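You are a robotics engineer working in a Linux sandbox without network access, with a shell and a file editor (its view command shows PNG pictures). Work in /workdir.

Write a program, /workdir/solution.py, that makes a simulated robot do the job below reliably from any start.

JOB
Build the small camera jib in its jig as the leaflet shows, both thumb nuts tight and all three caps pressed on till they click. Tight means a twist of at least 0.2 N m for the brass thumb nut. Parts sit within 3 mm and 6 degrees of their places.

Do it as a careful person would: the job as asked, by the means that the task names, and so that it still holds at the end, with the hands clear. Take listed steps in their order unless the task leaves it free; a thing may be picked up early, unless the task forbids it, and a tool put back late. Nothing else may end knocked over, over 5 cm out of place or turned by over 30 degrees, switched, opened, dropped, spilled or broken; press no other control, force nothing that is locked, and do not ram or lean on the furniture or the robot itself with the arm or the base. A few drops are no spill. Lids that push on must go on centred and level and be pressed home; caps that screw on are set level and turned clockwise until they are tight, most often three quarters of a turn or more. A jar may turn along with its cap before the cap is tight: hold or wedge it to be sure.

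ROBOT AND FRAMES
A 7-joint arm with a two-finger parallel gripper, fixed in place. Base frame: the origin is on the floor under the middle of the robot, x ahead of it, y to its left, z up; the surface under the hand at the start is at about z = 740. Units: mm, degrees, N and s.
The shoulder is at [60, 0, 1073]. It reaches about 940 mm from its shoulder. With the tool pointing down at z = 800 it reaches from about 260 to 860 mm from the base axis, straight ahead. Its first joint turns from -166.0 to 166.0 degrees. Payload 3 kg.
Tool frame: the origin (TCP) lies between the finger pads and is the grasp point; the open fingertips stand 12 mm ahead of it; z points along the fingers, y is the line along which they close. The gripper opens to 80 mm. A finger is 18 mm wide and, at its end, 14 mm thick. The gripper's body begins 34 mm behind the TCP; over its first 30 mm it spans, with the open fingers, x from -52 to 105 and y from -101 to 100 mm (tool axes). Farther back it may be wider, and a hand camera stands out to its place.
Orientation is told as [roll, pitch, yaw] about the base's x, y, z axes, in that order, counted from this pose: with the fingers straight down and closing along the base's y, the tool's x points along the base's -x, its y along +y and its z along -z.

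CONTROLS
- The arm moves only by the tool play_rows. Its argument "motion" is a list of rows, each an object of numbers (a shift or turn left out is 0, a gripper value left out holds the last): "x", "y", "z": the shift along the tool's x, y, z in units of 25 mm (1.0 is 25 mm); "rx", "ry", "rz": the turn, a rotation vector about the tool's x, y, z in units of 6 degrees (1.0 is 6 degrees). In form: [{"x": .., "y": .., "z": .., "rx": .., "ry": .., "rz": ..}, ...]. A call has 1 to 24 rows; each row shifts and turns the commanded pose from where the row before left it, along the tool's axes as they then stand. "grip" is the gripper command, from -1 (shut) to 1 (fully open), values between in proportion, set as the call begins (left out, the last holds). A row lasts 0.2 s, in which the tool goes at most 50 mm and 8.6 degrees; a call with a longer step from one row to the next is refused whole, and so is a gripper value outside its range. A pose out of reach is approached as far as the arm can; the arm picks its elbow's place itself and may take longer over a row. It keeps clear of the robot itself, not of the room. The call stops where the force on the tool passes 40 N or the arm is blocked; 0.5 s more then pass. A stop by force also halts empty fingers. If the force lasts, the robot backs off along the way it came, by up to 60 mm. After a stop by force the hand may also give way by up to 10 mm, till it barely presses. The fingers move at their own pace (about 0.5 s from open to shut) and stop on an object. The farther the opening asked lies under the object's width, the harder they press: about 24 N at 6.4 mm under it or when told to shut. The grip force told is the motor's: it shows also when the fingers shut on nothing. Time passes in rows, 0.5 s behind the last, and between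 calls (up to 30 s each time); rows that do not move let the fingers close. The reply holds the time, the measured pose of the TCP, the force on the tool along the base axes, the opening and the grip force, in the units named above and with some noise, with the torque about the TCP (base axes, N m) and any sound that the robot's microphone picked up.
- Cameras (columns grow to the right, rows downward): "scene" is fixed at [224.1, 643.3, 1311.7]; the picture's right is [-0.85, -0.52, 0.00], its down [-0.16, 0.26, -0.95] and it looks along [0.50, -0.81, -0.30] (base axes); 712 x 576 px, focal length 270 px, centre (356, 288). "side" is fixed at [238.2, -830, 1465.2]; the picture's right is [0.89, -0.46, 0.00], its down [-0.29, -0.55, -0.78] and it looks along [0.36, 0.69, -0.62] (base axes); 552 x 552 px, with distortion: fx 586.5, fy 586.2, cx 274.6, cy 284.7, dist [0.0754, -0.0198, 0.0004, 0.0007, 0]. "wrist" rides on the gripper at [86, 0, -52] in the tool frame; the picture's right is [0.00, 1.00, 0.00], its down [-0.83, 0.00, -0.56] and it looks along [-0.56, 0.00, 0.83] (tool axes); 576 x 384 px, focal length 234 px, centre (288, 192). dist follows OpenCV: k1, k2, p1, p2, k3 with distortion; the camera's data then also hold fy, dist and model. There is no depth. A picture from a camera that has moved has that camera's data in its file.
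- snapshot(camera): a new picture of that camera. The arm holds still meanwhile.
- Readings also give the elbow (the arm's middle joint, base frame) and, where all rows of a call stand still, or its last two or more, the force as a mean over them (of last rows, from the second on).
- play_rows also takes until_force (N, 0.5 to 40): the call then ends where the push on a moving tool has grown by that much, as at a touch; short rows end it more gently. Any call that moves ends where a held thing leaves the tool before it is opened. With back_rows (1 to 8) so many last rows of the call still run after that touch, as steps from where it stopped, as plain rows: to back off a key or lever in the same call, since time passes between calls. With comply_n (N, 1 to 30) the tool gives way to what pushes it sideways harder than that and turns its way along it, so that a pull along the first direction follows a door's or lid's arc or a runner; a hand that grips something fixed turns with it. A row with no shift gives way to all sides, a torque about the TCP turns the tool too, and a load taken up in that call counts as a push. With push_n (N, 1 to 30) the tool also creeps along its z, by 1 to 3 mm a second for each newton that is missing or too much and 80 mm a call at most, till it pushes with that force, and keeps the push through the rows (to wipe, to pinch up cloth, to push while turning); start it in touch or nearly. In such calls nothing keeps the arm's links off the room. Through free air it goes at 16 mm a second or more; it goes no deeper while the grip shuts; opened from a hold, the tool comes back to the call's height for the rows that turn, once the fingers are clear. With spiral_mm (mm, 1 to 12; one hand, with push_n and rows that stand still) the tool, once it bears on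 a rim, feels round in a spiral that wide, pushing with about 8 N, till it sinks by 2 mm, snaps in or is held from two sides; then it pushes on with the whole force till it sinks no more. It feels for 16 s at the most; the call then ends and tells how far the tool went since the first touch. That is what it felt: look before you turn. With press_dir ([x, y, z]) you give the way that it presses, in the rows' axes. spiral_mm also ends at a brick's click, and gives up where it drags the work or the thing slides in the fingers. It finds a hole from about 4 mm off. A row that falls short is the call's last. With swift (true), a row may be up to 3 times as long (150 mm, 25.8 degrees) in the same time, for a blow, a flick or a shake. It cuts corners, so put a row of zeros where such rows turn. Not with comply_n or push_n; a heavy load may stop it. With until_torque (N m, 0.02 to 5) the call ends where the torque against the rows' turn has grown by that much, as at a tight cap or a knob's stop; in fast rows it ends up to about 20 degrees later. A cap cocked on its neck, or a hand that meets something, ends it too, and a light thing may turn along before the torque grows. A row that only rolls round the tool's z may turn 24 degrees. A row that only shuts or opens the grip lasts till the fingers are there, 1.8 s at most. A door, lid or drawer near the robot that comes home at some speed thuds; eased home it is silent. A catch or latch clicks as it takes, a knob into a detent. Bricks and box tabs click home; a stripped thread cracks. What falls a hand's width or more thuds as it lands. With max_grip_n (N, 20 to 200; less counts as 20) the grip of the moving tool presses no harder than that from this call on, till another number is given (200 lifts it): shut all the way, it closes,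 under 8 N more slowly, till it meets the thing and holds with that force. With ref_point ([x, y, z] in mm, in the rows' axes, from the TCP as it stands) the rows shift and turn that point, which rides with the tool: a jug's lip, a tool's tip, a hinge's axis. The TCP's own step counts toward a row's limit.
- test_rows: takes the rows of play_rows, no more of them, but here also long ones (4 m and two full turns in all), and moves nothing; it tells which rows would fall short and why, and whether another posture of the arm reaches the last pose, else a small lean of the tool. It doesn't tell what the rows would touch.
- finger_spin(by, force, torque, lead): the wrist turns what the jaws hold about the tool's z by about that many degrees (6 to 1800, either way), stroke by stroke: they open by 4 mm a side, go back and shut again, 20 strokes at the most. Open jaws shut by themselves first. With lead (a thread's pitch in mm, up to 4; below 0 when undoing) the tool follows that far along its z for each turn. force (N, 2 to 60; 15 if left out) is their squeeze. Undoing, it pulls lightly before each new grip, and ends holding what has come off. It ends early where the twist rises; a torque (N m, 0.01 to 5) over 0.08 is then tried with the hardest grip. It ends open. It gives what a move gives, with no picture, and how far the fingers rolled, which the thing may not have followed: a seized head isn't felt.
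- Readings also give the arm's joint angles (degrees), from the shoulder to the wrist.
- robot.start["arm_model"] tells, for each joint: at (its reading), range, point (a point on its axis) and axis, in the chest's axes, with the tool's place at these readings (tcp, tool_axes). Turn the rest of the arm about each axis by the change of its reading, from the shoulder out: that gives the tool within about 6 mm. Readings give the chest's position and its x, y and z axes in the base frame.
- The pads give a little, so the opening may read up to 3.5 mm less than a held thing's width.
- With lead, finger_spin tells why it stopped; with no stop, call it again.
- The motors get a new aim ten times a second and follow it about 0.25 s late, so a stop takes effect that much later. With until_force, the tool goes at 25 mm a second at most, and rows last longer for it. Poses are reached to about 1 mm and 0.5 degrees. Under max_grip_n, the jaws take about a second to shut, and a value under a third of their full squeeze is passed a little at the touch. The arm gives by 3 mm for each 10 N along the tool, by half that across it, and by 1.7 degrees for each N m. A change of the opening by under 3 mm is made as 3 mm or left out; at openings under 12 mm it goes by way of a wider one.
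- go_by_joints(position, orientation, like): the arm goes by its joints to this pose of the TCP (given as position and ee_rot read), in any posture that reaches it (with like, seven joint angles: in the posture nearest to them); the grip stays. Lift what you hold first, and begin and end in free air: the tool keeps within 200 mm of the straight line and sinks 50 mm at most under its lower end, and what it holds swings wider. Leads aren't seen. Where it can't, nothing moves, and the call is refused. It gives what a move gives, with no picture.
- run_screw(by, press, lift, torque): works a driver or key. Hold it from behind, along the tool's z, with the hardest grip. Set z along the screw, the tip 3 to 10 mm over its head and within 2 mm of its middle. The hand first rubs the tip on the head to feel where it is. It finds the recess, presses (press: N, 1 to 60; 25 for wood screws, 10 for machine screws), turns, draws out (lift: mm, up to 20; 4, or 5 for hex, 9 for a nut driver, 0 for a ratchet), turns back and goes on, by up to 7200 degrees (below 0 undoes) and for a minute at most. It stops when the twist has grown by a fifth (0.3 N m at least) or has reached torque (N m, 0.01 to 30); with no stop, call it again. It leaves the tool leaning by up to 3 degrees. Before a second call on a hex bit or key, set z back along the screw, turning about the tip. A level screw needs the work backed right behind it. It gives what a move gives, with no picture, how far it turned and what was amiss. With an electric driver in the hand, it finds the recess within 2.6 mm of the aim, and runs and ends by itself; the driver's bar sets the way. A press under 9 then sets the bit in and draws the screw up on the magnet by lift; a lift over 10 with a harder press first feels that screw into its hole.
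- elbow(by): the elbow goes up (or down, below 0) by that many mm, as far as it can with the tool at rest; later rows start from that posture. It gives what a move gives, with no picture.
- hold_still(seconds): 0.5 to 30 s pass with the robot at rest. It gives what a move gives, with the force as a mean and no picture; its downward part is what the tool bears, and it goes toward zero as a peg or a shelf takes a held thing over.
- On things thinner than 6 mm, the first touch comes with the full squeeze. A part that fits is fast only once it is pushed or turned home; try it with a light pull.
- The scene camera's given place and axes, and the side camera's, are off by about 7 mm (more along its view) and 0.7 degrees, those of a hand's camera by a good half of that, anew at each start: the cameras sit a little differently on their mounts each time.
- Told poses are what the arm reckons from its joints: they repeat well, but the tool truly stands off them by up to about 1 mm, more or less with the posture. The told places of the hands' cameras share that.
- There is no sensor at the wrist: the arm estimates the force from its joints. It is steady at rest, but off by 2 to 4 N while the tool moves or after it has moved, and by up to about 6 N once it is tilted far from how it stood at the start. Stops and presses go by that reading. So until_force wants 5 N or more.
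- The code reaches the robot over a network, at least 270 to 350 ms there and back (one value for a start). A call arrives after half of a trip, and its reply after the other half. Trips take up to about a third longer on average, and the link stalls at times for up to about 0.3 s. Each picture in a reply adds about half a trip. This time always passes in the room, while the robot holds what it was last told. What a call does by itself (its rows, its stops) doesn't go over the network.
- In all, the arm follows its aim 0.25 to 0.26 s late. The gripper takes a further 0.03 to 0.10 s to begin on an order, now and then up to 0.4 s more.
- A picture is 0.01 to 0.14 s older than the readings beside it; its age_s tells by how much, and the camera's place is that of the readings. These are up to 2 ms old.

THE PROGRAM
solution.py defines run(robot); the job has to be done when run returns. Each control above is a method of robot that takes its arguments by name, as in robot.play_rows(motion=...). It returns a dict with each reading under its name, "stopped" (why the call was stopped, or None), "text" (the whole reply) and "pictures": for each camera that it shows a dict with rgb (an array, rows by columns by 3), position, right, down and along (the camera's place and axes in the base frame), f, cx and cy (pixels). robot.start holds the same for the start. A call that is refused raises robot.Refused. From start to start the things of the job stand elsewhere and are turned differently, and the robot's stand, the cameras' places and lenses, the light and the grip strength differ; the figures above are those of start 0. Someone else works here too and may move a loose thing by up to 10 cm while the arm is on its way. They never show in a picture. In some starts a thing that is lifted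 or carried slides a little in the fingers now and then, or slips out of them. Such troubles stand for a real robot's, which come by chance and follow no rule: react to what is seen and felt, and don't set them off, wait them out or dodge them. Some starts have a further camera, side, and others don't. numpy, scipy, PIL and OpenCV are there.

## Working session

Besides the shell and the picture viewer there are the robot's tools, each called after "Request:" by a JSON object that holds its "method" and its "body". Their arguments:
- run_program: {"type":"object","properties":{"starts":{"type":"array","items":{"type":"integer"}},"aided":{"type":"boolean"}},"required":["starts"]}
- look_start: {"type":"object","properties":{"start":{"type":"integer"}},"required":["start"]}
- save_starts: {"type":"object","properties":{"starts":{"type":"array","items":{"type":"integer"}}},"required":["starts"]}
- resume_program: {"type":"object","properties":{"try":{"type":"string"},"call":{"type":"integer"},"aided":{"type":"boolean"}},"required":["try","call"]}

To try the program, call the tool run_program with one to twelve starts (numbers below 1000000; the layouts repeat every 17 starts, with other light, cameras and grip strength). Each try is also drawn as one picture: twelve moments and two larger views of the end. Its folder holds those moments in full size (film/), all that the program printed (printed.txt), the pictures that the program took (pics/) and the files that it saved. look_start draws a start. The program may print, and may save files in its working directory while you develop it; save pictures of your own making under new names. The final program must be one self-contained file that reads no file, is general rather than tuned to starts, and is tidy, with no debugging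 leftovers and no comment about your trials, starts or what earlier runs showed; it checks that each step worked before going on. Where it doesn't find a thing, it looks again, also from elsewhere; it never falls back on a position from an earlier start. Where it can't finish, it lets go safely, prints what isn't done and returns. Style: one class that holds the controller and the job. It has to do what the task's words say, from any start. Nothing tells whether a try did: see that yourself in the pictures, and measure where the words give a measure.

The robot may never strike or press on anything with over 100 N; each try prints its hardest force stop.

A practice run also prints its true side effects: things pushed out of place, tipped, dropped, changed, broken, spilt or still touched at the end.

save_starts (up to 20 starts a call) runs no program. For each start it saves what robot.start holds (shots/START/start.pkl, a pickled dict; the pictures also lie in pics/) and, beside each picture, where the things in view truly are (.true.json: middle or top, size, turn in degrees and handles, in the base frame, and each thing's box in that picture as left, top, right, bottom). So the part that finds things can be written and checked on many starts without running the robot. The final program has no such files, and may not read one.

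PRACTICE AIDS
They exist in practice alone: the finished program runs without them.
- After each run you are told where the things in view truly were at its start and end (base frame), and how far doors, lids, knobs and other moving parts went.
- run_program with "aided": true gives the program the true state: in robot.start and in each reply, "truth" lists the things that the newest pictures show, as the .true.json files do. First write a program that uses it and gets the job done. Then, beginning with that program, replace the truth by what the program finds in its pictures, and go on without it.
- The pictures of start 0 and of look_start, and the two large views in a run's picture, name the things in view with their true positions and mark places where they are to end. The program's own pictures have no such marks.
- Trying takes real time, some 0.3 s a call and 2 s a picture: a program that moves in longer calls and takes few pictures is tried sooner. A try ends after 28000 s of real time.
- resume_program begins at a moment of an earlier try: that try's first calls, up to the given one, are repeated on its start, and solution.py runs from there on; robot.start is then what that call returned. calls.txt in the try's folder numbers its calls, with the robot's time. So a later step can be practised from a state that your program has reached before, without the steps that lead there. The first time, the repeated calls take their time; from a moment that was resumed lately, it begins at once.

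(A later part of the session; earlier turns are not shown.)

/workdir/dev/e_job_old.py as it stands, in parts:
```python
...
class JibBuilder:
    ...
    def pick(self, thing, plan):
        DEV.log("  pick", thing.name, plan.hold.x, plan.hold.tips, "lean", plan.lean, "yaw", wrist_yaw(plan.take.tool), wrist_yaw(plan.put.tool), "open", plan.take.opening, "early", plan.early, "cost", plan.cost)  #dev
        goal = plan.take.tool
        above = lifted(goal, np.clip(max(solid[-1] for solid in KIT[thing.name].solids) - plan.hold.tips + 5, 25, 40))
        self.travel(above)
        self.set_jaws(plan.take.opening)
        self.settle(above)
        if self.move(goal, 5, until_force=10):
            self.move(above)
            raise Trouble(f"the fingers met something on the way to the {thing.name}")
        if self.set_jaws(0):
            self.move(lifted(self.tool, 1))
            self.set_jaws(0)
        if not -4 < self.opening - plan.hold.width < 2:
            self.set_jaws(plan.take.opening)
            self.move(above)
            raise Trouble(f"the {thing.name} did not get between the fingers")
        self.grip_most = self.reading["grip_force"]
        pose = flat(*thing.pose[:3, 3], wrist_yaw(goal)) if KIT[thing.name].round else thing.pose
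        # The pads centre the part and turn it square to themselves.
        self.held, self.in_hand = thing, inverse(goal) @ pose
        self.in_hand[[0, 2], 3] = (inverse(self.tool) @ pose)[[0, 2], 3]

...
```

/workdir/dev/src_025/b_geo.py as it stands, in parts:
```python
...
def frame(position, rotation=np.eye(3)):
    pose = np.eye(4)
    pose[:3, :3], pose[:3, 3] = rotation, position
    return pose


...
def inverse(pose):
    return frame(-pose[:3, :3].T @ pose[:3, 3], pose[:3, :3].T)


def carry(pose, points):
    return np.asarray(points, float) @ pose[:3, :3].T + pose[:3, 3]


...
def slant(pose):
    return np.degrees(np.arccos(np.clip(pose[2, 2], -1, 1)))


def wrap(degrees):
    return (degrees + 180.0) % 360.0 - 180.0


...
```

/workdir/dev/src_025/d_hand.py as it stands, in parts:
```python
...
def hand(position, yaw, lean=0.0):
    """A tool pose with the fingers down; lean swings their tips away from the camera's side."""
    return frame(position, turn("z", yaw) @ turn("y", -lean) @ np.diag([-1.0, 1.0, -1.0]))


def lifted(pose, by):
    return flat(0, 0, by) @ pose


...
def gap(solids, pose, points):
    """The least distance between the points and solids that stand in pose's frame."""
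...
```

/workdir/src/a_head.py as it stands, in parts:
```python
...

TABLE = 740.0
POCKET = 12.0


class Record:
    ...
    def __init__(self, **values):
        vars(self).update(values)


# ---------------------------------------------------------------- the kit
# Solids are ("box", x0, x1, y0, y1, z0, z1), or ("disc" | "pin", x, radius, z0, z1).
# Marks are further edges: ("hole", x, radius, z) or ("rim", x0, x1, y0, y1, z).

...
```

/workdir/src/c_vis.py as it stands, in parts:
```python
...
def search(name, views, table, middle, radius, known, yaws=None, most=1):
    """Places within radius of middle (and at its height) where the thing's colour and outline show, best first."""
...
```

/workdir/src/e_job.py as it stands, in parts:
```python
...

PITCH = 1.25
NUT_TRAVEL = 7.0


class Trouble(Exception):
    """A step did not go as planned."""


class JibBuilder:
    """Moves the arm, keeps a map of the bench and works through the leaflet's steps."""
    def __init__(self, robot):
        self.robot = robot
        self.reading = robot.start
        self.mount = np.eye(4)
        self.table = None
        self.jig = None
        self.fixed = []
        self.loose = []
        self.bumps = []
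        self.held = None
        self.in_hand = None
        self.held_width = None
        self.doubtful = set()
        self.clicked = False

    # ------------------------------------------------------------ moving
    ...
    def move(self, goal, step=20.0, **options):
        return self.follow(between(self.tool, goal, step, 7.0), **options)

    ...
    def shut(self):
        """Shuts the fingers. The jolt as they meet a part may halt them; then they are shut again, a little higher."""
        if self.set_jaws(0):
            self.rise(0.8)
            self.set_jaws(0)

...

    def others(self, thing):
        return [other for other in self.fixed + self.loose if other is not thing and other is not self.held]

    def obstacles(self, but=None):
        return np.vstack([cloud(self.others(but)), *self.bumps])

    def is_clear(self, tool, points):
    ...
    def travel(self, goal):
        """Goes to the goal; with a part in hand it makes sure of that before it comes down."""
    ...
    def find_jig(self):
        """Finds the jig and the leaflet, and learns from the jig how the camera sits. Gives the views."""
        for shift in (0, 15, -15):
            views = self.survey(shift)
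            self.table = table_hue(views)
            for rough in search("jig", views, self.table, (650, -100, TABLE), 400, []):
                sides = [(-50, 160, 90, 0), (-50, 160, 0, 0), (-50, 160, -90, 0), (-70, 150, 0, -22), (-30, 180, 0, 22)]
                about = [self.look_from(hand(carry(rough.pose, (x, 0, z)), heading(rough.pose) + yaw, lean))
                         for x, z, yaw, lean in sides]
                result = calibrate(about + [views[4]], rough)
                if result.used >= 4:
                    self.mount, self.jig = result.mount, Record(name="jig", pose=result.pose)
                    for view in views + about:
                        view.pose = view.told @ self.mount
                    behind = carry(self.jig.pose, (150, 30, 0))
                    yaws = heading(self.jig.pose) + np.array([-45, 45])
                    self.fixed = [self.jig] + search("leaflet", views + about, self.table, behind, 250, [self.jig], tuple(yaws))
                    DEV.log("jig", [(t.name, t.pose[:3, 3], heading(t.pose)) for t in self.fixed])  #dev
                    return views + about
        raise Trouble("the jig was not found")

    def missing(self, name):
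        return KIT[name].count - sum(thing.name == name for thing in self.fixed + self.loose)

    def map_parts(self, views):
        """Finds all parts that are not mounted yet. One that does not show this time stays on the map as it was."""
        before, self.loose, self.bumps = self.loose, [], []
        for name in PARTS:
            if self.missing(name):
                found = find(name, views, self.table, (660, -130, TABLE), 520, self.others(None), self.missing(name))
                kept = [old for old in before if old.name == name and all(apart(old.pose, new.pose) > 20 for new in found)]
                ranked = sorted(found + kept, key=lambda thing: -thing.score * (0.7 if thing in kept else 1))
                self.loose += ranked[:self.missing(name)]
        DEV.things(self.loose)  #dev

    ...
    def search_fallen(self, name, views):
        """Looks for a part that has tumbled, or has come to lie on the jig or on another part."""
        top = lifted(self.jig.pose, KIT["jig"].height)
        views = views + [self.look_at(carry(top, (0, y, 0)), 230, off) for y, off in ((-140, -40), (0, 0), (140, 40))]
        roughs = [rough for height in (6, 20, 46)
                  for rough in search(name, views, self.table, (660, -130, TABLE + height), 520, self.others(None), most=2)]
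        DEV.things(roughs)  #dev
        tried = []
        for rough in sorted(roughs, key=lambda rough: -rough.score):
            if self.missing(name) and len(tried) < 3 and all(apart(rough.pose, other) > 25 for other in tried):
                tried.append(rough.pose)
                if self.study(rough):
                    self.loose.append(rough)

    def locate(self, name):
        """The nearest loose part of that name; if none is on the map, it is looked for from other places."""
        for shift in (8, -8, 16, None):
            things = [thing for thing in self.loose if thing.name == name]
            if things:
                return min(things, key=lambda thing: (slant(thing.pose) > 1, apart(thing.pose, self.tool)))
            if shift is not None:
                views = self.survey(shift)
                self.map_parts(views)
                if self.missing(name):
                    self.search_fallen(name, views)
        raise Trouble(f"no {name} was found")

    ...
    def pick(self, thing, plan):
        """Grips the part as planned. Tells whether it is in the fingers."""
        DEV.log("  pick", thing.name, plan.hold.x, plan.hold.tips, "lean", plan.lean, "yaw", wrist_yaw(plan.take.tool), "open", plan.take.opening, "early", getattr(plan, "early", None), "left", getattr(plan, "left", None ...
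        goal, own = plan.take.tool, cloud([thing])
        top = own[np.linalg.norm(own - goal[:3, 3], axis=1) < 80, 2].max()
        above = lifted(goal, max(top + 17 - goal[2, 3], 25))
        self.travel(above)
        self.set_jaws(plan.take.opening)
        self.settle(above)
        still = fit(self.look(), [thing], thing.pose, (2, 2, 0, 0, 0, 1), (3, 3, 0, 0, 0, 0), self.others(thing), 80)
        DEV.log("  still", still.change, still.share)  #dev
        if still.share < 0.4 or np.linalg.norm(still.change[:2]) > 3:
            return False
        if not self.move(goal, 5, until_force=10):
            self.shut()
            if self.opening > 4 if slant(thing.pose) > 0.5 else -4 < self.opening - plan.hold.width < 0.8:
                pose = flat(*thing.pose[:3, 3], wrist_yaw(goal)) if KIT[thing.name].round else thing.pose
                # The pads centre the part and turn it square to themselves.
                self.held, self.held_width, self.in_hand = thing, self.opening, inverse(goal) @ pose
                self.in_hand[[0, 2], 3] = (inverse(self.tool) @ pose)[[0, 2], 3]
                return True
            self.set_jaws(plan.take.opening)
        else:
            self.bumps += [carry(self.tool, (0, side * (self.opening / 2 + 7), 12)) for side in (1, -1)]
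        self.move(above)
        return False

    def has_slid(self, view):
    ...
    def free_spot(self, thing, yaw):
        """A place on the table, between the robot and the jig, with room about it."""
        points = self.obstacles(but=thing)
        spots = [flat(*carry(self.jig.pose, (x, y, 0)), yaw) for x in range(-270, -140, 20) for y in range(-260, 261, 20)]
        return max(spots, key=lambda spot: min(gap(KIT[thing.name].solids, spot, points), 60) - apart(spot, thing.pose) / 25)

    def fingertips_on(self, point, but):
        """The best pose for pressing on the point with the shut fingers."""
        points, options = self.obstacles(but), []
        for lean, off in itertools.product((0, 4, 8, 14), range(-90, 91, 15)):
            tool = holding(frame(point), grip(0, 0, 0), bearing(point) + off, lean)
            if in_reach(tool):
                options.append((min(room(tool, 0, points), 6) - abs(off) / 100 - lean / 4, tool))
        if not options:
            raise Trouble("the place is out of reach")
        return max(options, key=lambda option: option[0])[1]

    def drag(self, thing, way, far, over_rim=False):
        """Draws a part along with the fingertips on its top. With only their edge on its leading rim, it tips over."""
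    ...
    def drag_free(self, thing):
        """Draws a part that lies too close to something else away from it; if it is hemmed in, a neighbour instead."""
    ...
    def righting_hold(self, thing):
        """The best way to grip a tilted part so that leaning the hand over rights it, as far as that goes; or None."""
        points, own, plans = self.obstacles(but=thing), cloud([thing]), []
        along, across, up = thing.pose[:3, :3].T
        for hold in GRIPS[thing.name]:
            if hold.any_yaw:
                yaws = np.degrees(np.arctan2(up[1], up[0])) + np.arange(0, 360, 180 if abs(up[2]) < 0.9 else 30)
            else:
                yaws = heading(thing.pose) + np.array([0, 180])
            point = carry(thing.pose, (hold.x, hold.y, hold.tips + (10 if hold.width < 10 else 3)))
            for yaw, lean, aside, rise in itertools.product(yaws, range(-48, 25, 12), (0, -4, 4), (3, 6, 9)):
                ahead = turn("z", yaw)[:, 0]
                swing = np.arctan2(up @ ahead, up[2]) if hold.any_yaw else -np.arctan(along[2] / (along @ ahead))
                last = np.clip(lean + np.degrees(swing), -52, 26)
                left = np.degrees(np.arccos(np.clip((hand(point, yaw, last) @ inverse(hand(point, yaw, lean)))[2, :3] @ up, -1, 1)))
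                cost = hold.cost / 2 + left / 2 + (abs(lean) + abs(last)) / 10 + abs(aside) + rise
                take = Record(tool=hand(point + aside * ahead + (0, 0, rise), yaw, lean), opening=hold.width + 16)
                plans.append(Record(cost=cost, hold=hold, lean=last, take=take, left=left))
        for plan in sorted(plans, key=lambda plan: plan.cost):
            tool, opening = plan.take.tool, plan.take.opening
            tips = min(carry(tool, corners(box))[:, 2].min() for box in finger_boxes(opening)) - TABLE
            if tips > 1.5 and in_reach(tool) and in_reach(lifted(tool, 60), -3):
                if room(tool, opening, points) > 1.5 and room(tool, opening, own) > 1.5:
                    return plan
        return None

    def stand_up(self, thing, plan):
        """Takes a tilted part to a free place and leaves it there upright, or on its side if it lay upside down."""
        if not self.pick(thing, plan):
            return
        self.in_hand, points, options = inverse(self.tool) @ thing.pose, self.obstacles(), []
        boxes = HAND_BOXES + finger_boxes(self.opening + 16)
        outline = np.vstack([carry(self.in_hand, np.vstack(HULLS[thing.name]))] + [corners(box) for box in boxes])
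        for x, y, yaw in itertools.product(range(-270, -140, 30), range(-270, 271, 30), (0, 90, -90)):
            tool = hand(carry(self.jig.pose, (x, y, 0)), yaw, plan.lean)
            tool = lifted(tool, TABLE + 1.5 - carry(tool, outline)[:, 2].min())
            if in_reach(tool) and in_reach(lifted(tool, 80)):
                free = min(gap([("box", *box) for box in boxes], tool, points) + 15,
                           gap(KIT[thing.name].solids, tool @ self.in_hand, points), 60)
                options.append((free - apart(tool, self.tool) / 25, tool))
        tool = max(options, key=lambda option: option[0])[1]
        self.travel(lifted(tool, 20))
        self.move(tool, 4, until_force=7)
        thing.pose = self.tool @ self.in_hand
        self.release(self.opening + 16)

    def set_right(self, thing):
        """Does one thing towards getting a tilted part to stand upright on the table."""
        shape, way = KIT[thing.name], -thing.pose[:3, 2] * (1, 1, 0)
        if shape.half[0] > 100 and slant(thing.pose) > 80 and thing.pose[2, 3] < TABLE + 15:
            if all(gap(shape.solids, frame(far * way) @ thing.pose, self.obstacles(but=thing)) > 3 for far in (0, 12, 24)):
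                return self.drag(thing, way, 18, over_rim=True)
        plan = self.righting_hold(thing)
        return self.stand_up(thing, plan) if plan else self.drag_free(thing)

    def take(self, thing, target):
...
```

```bash
cd /workdir; cat > /tmp/ed.py <<'E'
def sub(path, old, new, n=1):
    s=open(path).read(); assert s.count(old)==n,(path,old,s.count(old)); open(path,'w').write(s.replace(old,new))
V='src/c_vis.py'; J='src/e_job.py'; A='src/a_head.py'; H='src/d_hand.py'; G='src/b_geo.py'
sub(A,"TABLE = 740.0\nPOCKET = 12.0\n","""TABLE = 740.0                   # height of the bench
BENCH = (660.0, -130.0, TABLE)  # middle of the area that is searched
BENCH_RADIUS = 520.0
POCKET = 12.0                   # height of the jig's pocket floors over the bench
PITCH = 1.25                    # of the nuts' thread
NUT_TRAVEL = 7.0                # from where a nut is set on to its seat
""")
sub(A,'''        vars(self).update(values)
''','''        vars(self).update(values)


class Trouble(Exception):
    """A step did not go as planned."""
''')
sub(J,'''PITCH = 1.25
NUT_TRAVEL = 7.0


class Trouble(Exception):
    """A step did not go as planned."""


''','')
sub(J,'self.table, (650, -100, TABLE), 400, [])','self.table, BENCH, 400, [])')
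sub(J,'self.table, (660, -130, TABLE), 520, self.others(None), self.missing(name))','self.table, BENCH, BENCH_RADIUS, self.others(), self.missing(name))')
sub(J,'''        roughs = [rough for height in (6, 20, 46)
                  for rough in search(name, views, self.table, (660, -130, TABLE + height), 520, self.others(None), most=2)]
''','''        roughs = []
        for height in (6, 20, 46):
            middle = np.add(BENCH, (0, 0, height))
            roughs += search(name, views, self.table, middle, BENCH_RADIUS, self.others(), most=2)
''')
sub(J,"self.others(None)","self.others()")
sub(J,'''    def others(self, thing):
        return [other for other in self.fixed + self.loose if other is not thing and other is not self.held]
''','''    def others(self, but=None):
        return [other for other in self.fixed + self.loose if other is not but and other is not self.held]
''')
sub(J,'''    def obstacles(self, but=None):
''','''    def obstacles(self, but=None):
        """Points on the mapped things, and where the fingertips have met something that is not on the map."""
''')
sub(J,'''        if not self.move(goal, 5, until_force=10):
            self.shut()
            if self.opening > 4 if slant(thing.pose) > 0.5 else -4 < self.opening - plan.hold.width < 0.8:
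                pose''','''        if self.move(goal, 5, until_force=10):
            self.bumps += [carry(self.tool, (0, side * (self.opening / 2 + 7), 12)) for side in (1, -1)]
        else:
            self.shut()
            least, most = (4, 80) if is_tilted(thing) else (plan.hold.width - 4, plan.hold.width + 0.8)
            if least < self.opening < most:
                pose''')
sub(J,'''        else:
            self.bumps += [carry(self.tool, (0, side * (self.opening / 2 + 7), 12)) for side in (1, -1)]
        self.move(above)
''','''        self.move(above)
''')
sub(J,"slant(thing.pose) > 0.5","is_tilted(thing)",2)
sub(J,"slant(thing.pose) > 1,","is_tilted(thing),")
sub(G,'''def wrap(degrees):''','''def is_tilted(thing):
    return slant(thing.pose) > 0.5


def wrap(degrees):''')
sub(J,'''                left = np.degrees(np.arccos(np.clip((hand(point, yaw, last) @ inverse(hand(point, yaw, lean)))[2, :3] @ up, -1, 1)))
''','''                left = slant(hand(point, yaw, last) @ inverse(hand(point, yaw, lean)) @ thing.pose)
''')
sub(J,", take=take, left=left))",", take=take))")
sub(J,'''        tool = max(options, key=lambda option: option[0])[1]
        self.travel(lifted(tool, 20))
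''','''        if not options:
            raise Trouble(f"there is no place to stand the {thing.name} up")
        tool = max(options, key=lambda option: option[0])[1]
        self.travel(lifted(tool, 20))
''')
sub(J,'''        if shape.half[0] > 100 and slant(thing.pose) > 80 and thing.pose[2, 3] < TABLE + 15:
            if all(gap(shape.solids, frame(far * way) @ thing.pose, self.obstacles(but=thing)) > 3 for far in (0, 12, 24)):
                return self.drag(thing, way, 18, over_rim=True)
        plan = self.righting_hold(thing)
        return self.stand_up(thing, plan) if plan else self.drag_free(thing)
''','''        points = self.obstacles(but=thing)
        on_edge = shape.half[0] > 100 and slant(thing.pose) > 80 and thing.pose[2, 3] < TABLE + 15
        if on_edge and all(gap(shape.solids, frame(far * way) @ thing.pose, points) > 3 for far in (0, 12, 24)):
            self.drag(thing, way, 18, over_rim=True)
        elif plan := self.righting_hold(thing):
            self.stand_up(thing, plan)
        else:
            self.drag_free(thing)
''')
sub(J,'''        self.mount = np.eye(4)
        self.table = None
        self.jig = None
        self.fixed = []
        self.loose = []
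        self.bumps = []
        self.held = None
        self.in_hand = None
        self.held_width = None
        self.doubtful = set()
        self.clicked = False
''','''        self.mount = np.eye(4)  # how the camera sits on its told pose
        self.table = None       # the bench's hue in this light
        self.jig = None
        self.fixed = []         # the jig, the leaflet and the mounted parts
        self.loose = []         # the parts that are still to be mounted
        self.bumps = []
        self.doubtful = set()   # names of parts that may have tumbled
        self.held = None
        self.in_hand = None     # the held part's pose in the tool's frame
        self.held_width = None
        self.clicked = False
''')
E
python3 /tmp/ed.py; cat > dev/final.sh <<'E'
#!/bin/sh
cd /workdir; cat src/[a-x]_*.py | grep -v '#dev$' > ${1:-solution.py}
E
chmod +x dev/final.sh; dev/final.sh /tmp/final.py; wc -l /tmp/final.py; awk 'length>120{print FNR": "$0}' /tmp/final.py
```

```text
1481 /tmp/final.py
197:             clouds.append(grid[(grid[:, 2] == size[5]) | np.isin(grid[:, 0], size[:2]) | np.isin(grid[:, 1], size[2:4])])
310:     return [hull for name, hull in hulls if name == "leaflet" or KIT[name].colour == colour or hull[:, 2].max() > height]
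334:         solids = [hull - (0, 0, KIT[name].level) for hull, solid in zip(HULLS[name], KIT[name].solids) if solid[0] != "pin"]
340:         cv2.fillConvexPoly(mask, cv2.convexHull((((shadow / cell + reach) * fine + 1) * 16).astype(np.int32)), 1, shift=4)
465:         axes = [np.linspace(-far, far, 2 * min(7, int(np.ceil(far * speed[i] / 0.9))) + 1) for i, far in enumerate(hunt)]
533:         np.log(8 + sample(view.rgb, project(view, carry(thing.pose, circle(x, radius, shape.height, 0.5)[0]))[0][None])[0])
595:     """The ways in which a part may lie on the table or the jig where it was glimpsed: its middle's frame and its roll."""
615:     points = np.vstack([skin for skin, solid in zip(SKINS[name], shape.solids) if solid[0] != "pin" or shape.colour == "grey"])
619:         tries = chance.normal(size=(25, 6)) * freedom * np.r_[size, size, size, np.degrees(np.minimum(size / lever, 0.25))]
649:     """A part that may lie anyhow, from views of it from several sides. Leaning must fit clearly better than lying level."""
652:     evidence = [(2 * stands_out(view, shape.colour, table) - 1) * view.clear * (1 - covered(view, hulls)) for view in views]
653:     layers = [(size, [cv2.GaussianBlur(one, (0, 0), 0.4 + 0.8 * size) for one in evidence]) for size in np.geomspace(9, 0.25, 24)]
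710:                   turn("z", yaws[0] + part * (yaws[1] - yaws[0])) @ Rotation.from_rotvec(part * tilt).as_matrix() @ first)
755: GRIPS["mast bracket"] = [grip(-8, 8.2, 25), grip(-28, 8.2, 25, 8), grip(-10, 22, 8, 12, any_yaw=True), grip(-58, 22, 25, 25)]
756: GRIPS["camera bracket"] = [grip(-12, 8.2, 25), grip(-28, 8.2, 25, 8), grip(5, 8.2, 25, 8), grip(-18, 22, 8, 12, any_yaw=True),
918:         return [self.look_from(hand((*(SHOULDER + turn("z", angle + shift) @ (out, 0, 0))[:2], height), angle + shift, lean))
937:                     self.fixed = [self.jig] + search("leaflet", views + about, self.table, behind, 250, [self.jig], tuple(yaws))
950:                 kept = [old for old in before if old.name == name and all(apart(old.pose, new.pose) > 20 for new in found)]
1023:                     free = min(room(tool, hold.width + spare, points), room(tool, hold.width + spare, own) + (spare > 5) * 4)
1025:                         cost = abs(wrist_yaw(tool) - bearing(tool[:3, 3])) / 15 + 1.5 * max(0, 7 - free) + (16 - spare) / 3
1089:             spot = flat(*spot[:3, 3], heading(self.tool @ self.in_hand) + bearing(spot[:3, 3]) - bearing(self.tool[:3, 3]))
1098:         spots = [flat(*carry(self.jig.pose, (x, y, 0)), yaw) for x in range(-270, -140, 20) for y in range(-260, 261, 20)]
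1099:         return max(spots, key=lambda spot: min(gap(KIT[thing.name].solids, spot, points), 60) - apart(spot, thing.pose) / 25)
1332:         """Screws the nut down, then turns it on with the fingertips pressed on its top: they bite where a weak grip slips."""
1440:         pins = [[carry(bracket.pose, (solid[1], 0, solid[4])) for solid in KIT[bracket.name].solids[2:]] for bracket in brackets]
1446:             pose = flat(*(a + b)[:2] / 2, TABLE + 34, np.degrees(np.arctan2(*(b - a)[1::-1]))) @ flat(-np.mean(holes), 0, 0)
```

```bash
cd /workdir; ls; ls src dev; cat dev/final.sh; dev/final.sh /tmp/final.py; wc /tmp/final.py; awk 'length>120{print FNR": "$0}' /tmp/final.py
```

```text
dev
pics
runs
shots
solution.py
src
start0
dev:
base.py
build.sh
e_job_old.py
final.sh
geo.py
good_022.py
jigs.py
leaf.py
light.py
meas.py
mont.py
nuts.py
off.py
remap.py
restudy.py
src_023
src_025
stat.py
stud.py
truth.py
tumble.py
views.py
yellow.py

src:
a_head.py
b_geo.py
c_vis.py
d_hand.py
e_job.py
y_dev.py
#!/bin/sh
cd /workdir; cat src/[a-x]_*.py | grep -v '#dev$' > ${1:-solution.py}
 1481  9482 75818 /tmp/final.py
197:             clouds.append(grid[(grid[:, 2] == size[5]) | np.isin(grid[:, 0], size[:2]) | np.isin(grid[:, 1], size[2:4])])
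310:     return [hull for name, hull in hulls if name == "leaflet" or KIT[name].colour == colour or hull[:, 2].max() > height]
334:         solids = [hull - (0, 0, KIT[name].level) for hull, solid in zip(HULLS[name], KIT[name].solids) if solid[0] != "pin"]
340:         cv2.fillConvexPoly(mask, cv2.convexHull((((shadow / cell + reach) * fine + 1) * 16).astype(np.int32)), 1, shift=4)
465:         axes = [np.linspace(-far, far, 2 * min(7, int(np.ceil(far * speed[i] / 0.9))) + 1) for i, far in enumerate(hunt)]
533:         np.log(8 + sample(view.rgb, project(view, carry(thing.pose, circle(x, radius, shape.height, 0.5)[0]))[0][None])[0])
595:     """The ways in which a part may lie on the table or the jig where it was glimpsed: its middle's frame and its roll."""
615:     points = np.vstack([skin for skin, solid in zip(SKINS[name], shape.solids) if solid[0] != "pin" or shape.colour == "grey"])
619:         tries = chance.normal(size=(25, 6)) * freedom * np.r_[size, size, size, np.degrees(np.minimum(size / lever, 0.25))]
649:     """A part that may lie anyhow, from views of it from several sides. Leaning must fit clearly better than lying level."""
652:     evidence = [(2 * stands_out(view, shape.colour, table) - 1) * view.clear * (1 - covered(view, hulls)) for view in views]
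653:     layers = [(size, [cv2.GaussianBlur(one, (0, 0), 0.4 + 0.8 * size) for one in evidence]) for size in np.geomspace(9, 0.25, 24)]
710:                   turn("z", yaws[0] + part * (yaws[1] - yaws[0])) @ Rotation.from_rotvec(part * tilt).as_matrix() @ first)
755: GRIPS["mast bracket"] = [grip(-8, 8.2, 25), grip(-28, 8.2, 25, 8), grip(-10, 22, 8, 12, any_yaw=True), grip(-58, 22, 25, 25)]
756: GRIPS["camera bracket"] = [grip(-12, 8.2, 25), grip(-28, 8.2, 25, 8), grip(5, 8.2, 25, 8), grip(-18, 22, 8, 12, any_yaw=True),
918:         return [self.look_from(hand((*(SHOULDER + turn("z", angle + shift) @ (out, 0, 0))[:2], height), angle + shift, lean))
937:                     self.fixed = [self.jig] + search("leaflet", views + about, self.table, behind, 250, [self.jig], tuple(yaws))
950:                 kept = [old for old in before if old.name == name and all(apart(old.pose, new.pose) > 20 for new in found)]
1023:                     free = min(room(tool, hold.width + spare, points), room(tool, hold.width + spare, own) + (spare > 5) * 4)
1025:                         cost = abs(wrist_yaw(tool) - bearing(tool[:3, 3])) / 15 + 1.5 * max(0, 7 - free) + (16 - spare) / 3
1089:             spot = flat(*spot[:3, 3], heading(self.tool @ self.in_hand) + bearing(spot[:3, 3]) - bearing(self.tool[:3, 3]))
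1098:         spots = [flat(*carry(self.jig.pose, (x, y, 0)), yaw) for x in range(-270, -140, 20) for y in range(-260, 261, 20)]
1099:         return max(spots, key=lambda spot: min(gap(KIT[thing.name].solids, spot, points), 60) - apart(spot, thing.pose) / 25)
1332:         """Screws the nut down, then turns it on with the fingertips pressed on its top: they bite where a weak grip slips."""
1440:         pins = [[carry(bracket.pose, (solid[1], 0, solid[4])) for solid in KIT[bracket.name].solids[2:]] for bracket in brackets]
1446:             pose = flat(*(a + b)[:2] / 2, TABLE + 34, np.degrees(np.arctan2(*(b - a)[1::-1]))) @ flat(-np.mean(holes), 0, 0)
```

```bash
cd /workdir; cat src/a_*.py src/b_*.py
```

```text
"""Builds the small camera jib in its jig, guided by the wrist camera and by touch.

Lengths are mm, angles degrees, forces N. A pose is a 4 x 4 matrix; a part's own
frame stands in the middle of its foot, with x along its length.
"""
import itertools

import cv2
import numpy as np
from scipy.ndimage import gaussian_filter1d
from scipy.spatial import ConvexHull
from scipy.spatial.transform import Rotation

TABLE = 740.0                   # height of the bench
BENCH = (660.0, -130.0, TABLE)  # middle of the area that is searched
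BENCH_RADIUS = 520.0
POCKET = 12.0                   # height of the jig's pocket floors over the bench
PITCH = 1.25                    # of the nuts' thread
NUT_TRAVEL = 7.0                # from where a nut is set on to its seat


class Record:
    """A bundle of named values."""

    def __init__(self, **values):
        vars(self).update(values)


class Trouble(Exception):
    """A step did not go as planned."""


# ---------------------------------------------------------------- the kit
# Solids are ("box", x0, x1, y0, y1, z0, z1), or ("disc" | "pin", x, radius, z0, z1).
# Marks are further edges: ("hole", x, radius, z) or ("rim", x0, x1, y0, y1, z).


def kind(colour, level, solids, marks=(), count=1):
    """level is the height at which the part's colour patch lies around its middle."""
    first = solids[0]
    is_round = first[0] == "disc"
    half = (first[2], first[2]) if is_round else (first[2], first[4])
    return Record(colour=colour, level=level, solids=solids, marks=marks, count=count,
                  round=is_round, half=half, height=first[-1])


KIT = {
    "jig": kind("wood", 16, [("box", -78.5, 78.5, -220, 220, 0, 18), ("box", -31.5, 8.5, 170, 200, 18, 34)],
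                [("rim", -64.8, 61.8, 41.7, 68.3, 17), ("rim", -48.8, 61.8, -198.3, -171.7, 17)]),
    "boom": kind("grey", 10, [("box", -200, 200, -12.5, 12.5, 0, 12), ("pin", -185, 6, 12, 49.5)],
                 [("hole", -55, 4.5, 11.3), ("hole", 185, 4.5, 11.3)]),
    "levelling bar": kind("grey", 12, [("box", -132, 132, -9, 9, 0, 12)],
                          [("hole", -120, 4.5, 11.3), ("hole", 120, 4.5, 11.3)]),
    "mast bracket": kind("blue", 9, [("box", -62, 62, -12.5, 12.5, 0, 14), ("box", -62, -54.5, -12.5, 12.5, 14, 39),
                                     ("pin", -10, 4, 14, 42), ("pin", 45, 4, 14, 42)]),
    "camera bracket": kind("orange", 9, [("box", -54, 54, -12.5, 12.5, 0, 14), ("box", -54, -49, -44.5, 12.5, 8, 43),
                                         ("pin", -18, 4, 14, 45), ("pin", 37, 4, 14, 45)]),
    "large counterweight": kind("grey", 10, [("disc", 0, 28, 0, 14)], [("hole", 0, 6.4, 13.3)]),
    "small counterweight": kind("grey", 11, [("disc", 0, 22, 0, 12)], [("hole", 0, 6.4, 11.3)]),
    "thumb nut": kind("yellow", 9, [("disc", 0, 12.7, 4, 16), ("disc", 0, 9.5, 0, 4)], [("hole", 0, 3.9, 16)], count=2),
    "post cap": kind("yellow", 9, [("disc", 0, 14, 0, 16.8)]),
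    "pin cap": kind("red", 7, [("disc", 0, 10, 0, 14.5)], count=2),
    "spacer": kind("grey", 5, [("disc", 0, 11, 0, 8)], [("hole", 0, 4.3, 7.3)], count=4),
}
PARTS = list(KIT)[1:]
LEAFLET = Record(half=(15.0, 212.0), depth=192.0, height=262.0, lean=30.0)


# ---------------------------------------------------------------- geometry

def turn(axis, degrees):
    return Rotation.from_euler(axis, degrees, degrees=True).as_matrix()


def frame(position, rotation=np.eye(3)):
    pose = np.eye(4)
    pose[:3, :3], pose[:3, 3] = rotation, position
    return pose


def flat(x, y, z, yaw=0.0):
    return frame((x, y, z), turn("z", yaw))


def inverse(pose):
    return frame(-pose[:3, :3].T @ pose[:3, 3], pose[:3, :3].T)


def carry(pose, points):
    return np.asarray(points, float) @ pose[:3, :3].T + pose[:3, 3]


def heading(pose):
    return np.degrees(np.arctan2(pose[1, 0], pose[0, 0]))


def slant(pose):
    return np.degrees(np.arccos(np.clip(pose[2, 2], -1, 1)))


def is_tilted(thing):
    return slant(thing.pose) > 0.5


def wrap(degrees):
    return (degrees + 180.0) % 360.0 - 180.0


def apart(a, b):
    """Distance of two poses, seen from above."""
    return np.linalg.norm(a[:2, 3] - b[:2, 3])


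def corners(box):
    return np.array(list(itertools.product(box[0:2], box[2:4], box[4:6])), float)


def line(a, b, step):
    a, b = np.array(a, float), np.array(b, float)
    length = np.linalg.norm(b - a)
    count = max(2, int(length / step))
    return a + np.outer((np.arange(count) + 0.5) / count, b - a), np.tile((b - a) / length, (count, 1))


def circle(x, radius, z, step):
    angle = np.linspace(0, 2 * np.pi, max(16, int(2 * np.pi * radius / step)), endpoint=False)
    cos, sin = np.cos(angle), np.sin(angle)
    return np.c_[x + radius * cos, radius * sin, z + 0 * cos], np.c_[-sin, cos, 0 * cos]


def rectangle(x0, x1, y0, y1, z, step):
    ends = [(x0, y0, z), (x1, y0, z), (x1, y1, z), (x0, y1, z)]
    return [line(ends[i - 1], ends[i], step) for i in range(4)]


def edges(name, eye):
    """Points and directions of a part's edges as they show from eye, in its own frame."""
    shape = KIT[name]
    step = 2.0 if shape.round else 5.0 if name == "jig" else 3.0
    found = []
    for form, *size in list(shape.solids) + list(shape.marks):
        if form == "box":
            found += rectangle(*size[:4], size[5], step)
            if size[4] < shape.height:
                found += rectangle(*size[:4], size[4], step)
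            found += [line((x, y, size[4]), (x, y, size[5]), step) for x in size[:2] for y in size[2:4]]
        elif form == "rim":
            found += rectangle(*size, 2.5)
        elif form == "hole":
            found.append(circle(*size, 1.5))
        else:
            x, radius, z0, z1 = size
            if form == "disc":
                found += [circle(x, radius, z0, step), circle(x, radius, z1, step)]
            way = eye[:2] - (x, 0)
            spread = np.arccos(min(1.0, radius / (np.linalg.norm(way) + 1e-9)))
            for angle in np.arctan2(way[1], way[0]) + np.array([-spread, spread]):
                side = (x + radius * np.cos(angle), radius * np.sin(angle))
                found.append(line((*side, z0), (*side, z1 - 2 * (form == "pin")), 2.0))
    return np.vstack([f[0] for f in found]), np.vstack([f[1] for f in found])


def hidden(name, points, eye):
    """Which of the points the part's solids hide from eye, all in its own frame."""
    points = points + (0, 0, 1.0) * ((points[:, 2:] < KIT[name].height) & (points[:, 2:] > KIT[name].height - 1.05))
    ray = eye - points
    ray[np.abs(ray) < 1e-6] = 1e-6
    blocked = np.zeros(len(points), bool)
    for form, *size in KIT[name].solids:
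        if form == "box":
            a, b = (np.add(size[0::2], 0.2) - points) / ray, (np.add(size[1::2], -0.2) - points) / ray
            enter, leave = np.minimum(a, b).max(1), np.maximum(a, b).min(1)
        else:
            x, radius, z0, z1 = size
            off = points[:, :2] - (x, 0)
            square = (ray[:, :2] ** 2).sum(1)
            middle = -(off * ray[:, :2]).sum(1) / square
            chord = np.sqrt(np.maximum(middle ** 2 - ((off ** 2).sum(1) - (radius - 0.2) ** 2) / square, 0))
            a, b = (z0 + 0.2 - points[:, 2]) / ray[:, 2], (z1 - 0.2 - points[:, 2]) / ray[:, 2]
            enter, leave = np.maximum(middle - chord, np.minimum(a, b)), np.minimum(middle + chord, np.maximum(a, b))
        blocked |= (leave > enter) & (leave > 0) & (enter < 1)
    return blocked


def skins(name):
    """For each solid of a thing, points that cover it, in its own frame."""
    if name == "leaflet":
        front, side = -LEAFLET.half[0], LEAFLET.half[1]
        return [np.vstack([edge[0] for z in np.arange(0, LEAFLET.height, 9.0) for edge in rectangle(
            front + z * np.tan(np.radians(LEAFLET.lean)), front + LEAFLET.depth, -side, side, z, 14.0)])]
    clouds = []
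    for form, *size in KIT[name].solids:
        if form == "box":
            step = 8.0 if size[3] - size[2] > 100 else 5.0
            axes = [np.linspace(a, b, int((b - a) / step) + 2) for a, b in zip(size[0::2], size[1::2])]
            grid = np.array(list(itertools.product(*axes)))
            clouds.append(grid[(grid[:, 2] == size[5]) | np.isin(grid[:, 0], size[:2]) | np.isin(grid[:, 1], size[2:4])])
        else:
            x, radius, z0, z1 = size
            rings = [circle(x, radius, z, 4.0)[0] for z in np.linspace(z0, z1, int((z1 - z0) / 8) + 2)]
            clouds.append(np.vstack(rings + [circle(x, radius / 2, z1, 6.0)[0]]))
    return clouds


SKINS = {name: skins(name) for name in [*KIT, "leaflet"]}
HULLS = {name: [cloud[ConvexHull(cloud).vertices] for cloud in clouds] for name, clouds in SKINS.items()}


def finger_boxes(opening):
    """The fingers as boxes (x0, x1, y0, y1, z0, z1) in the tool's frame."""
    h = opening / 2
    steps = [(9, h, h + 14, -9, 12), (9.5, h + 2, h + 19, -17, -9), (10.5, h + 5, h + 27, -34, -17)]
    return [(-x, x, *sorted((side * y0, side * y1)), z0, z1) for x, y0, y1, z0, z1 in steps for side in (1, -1)]
```

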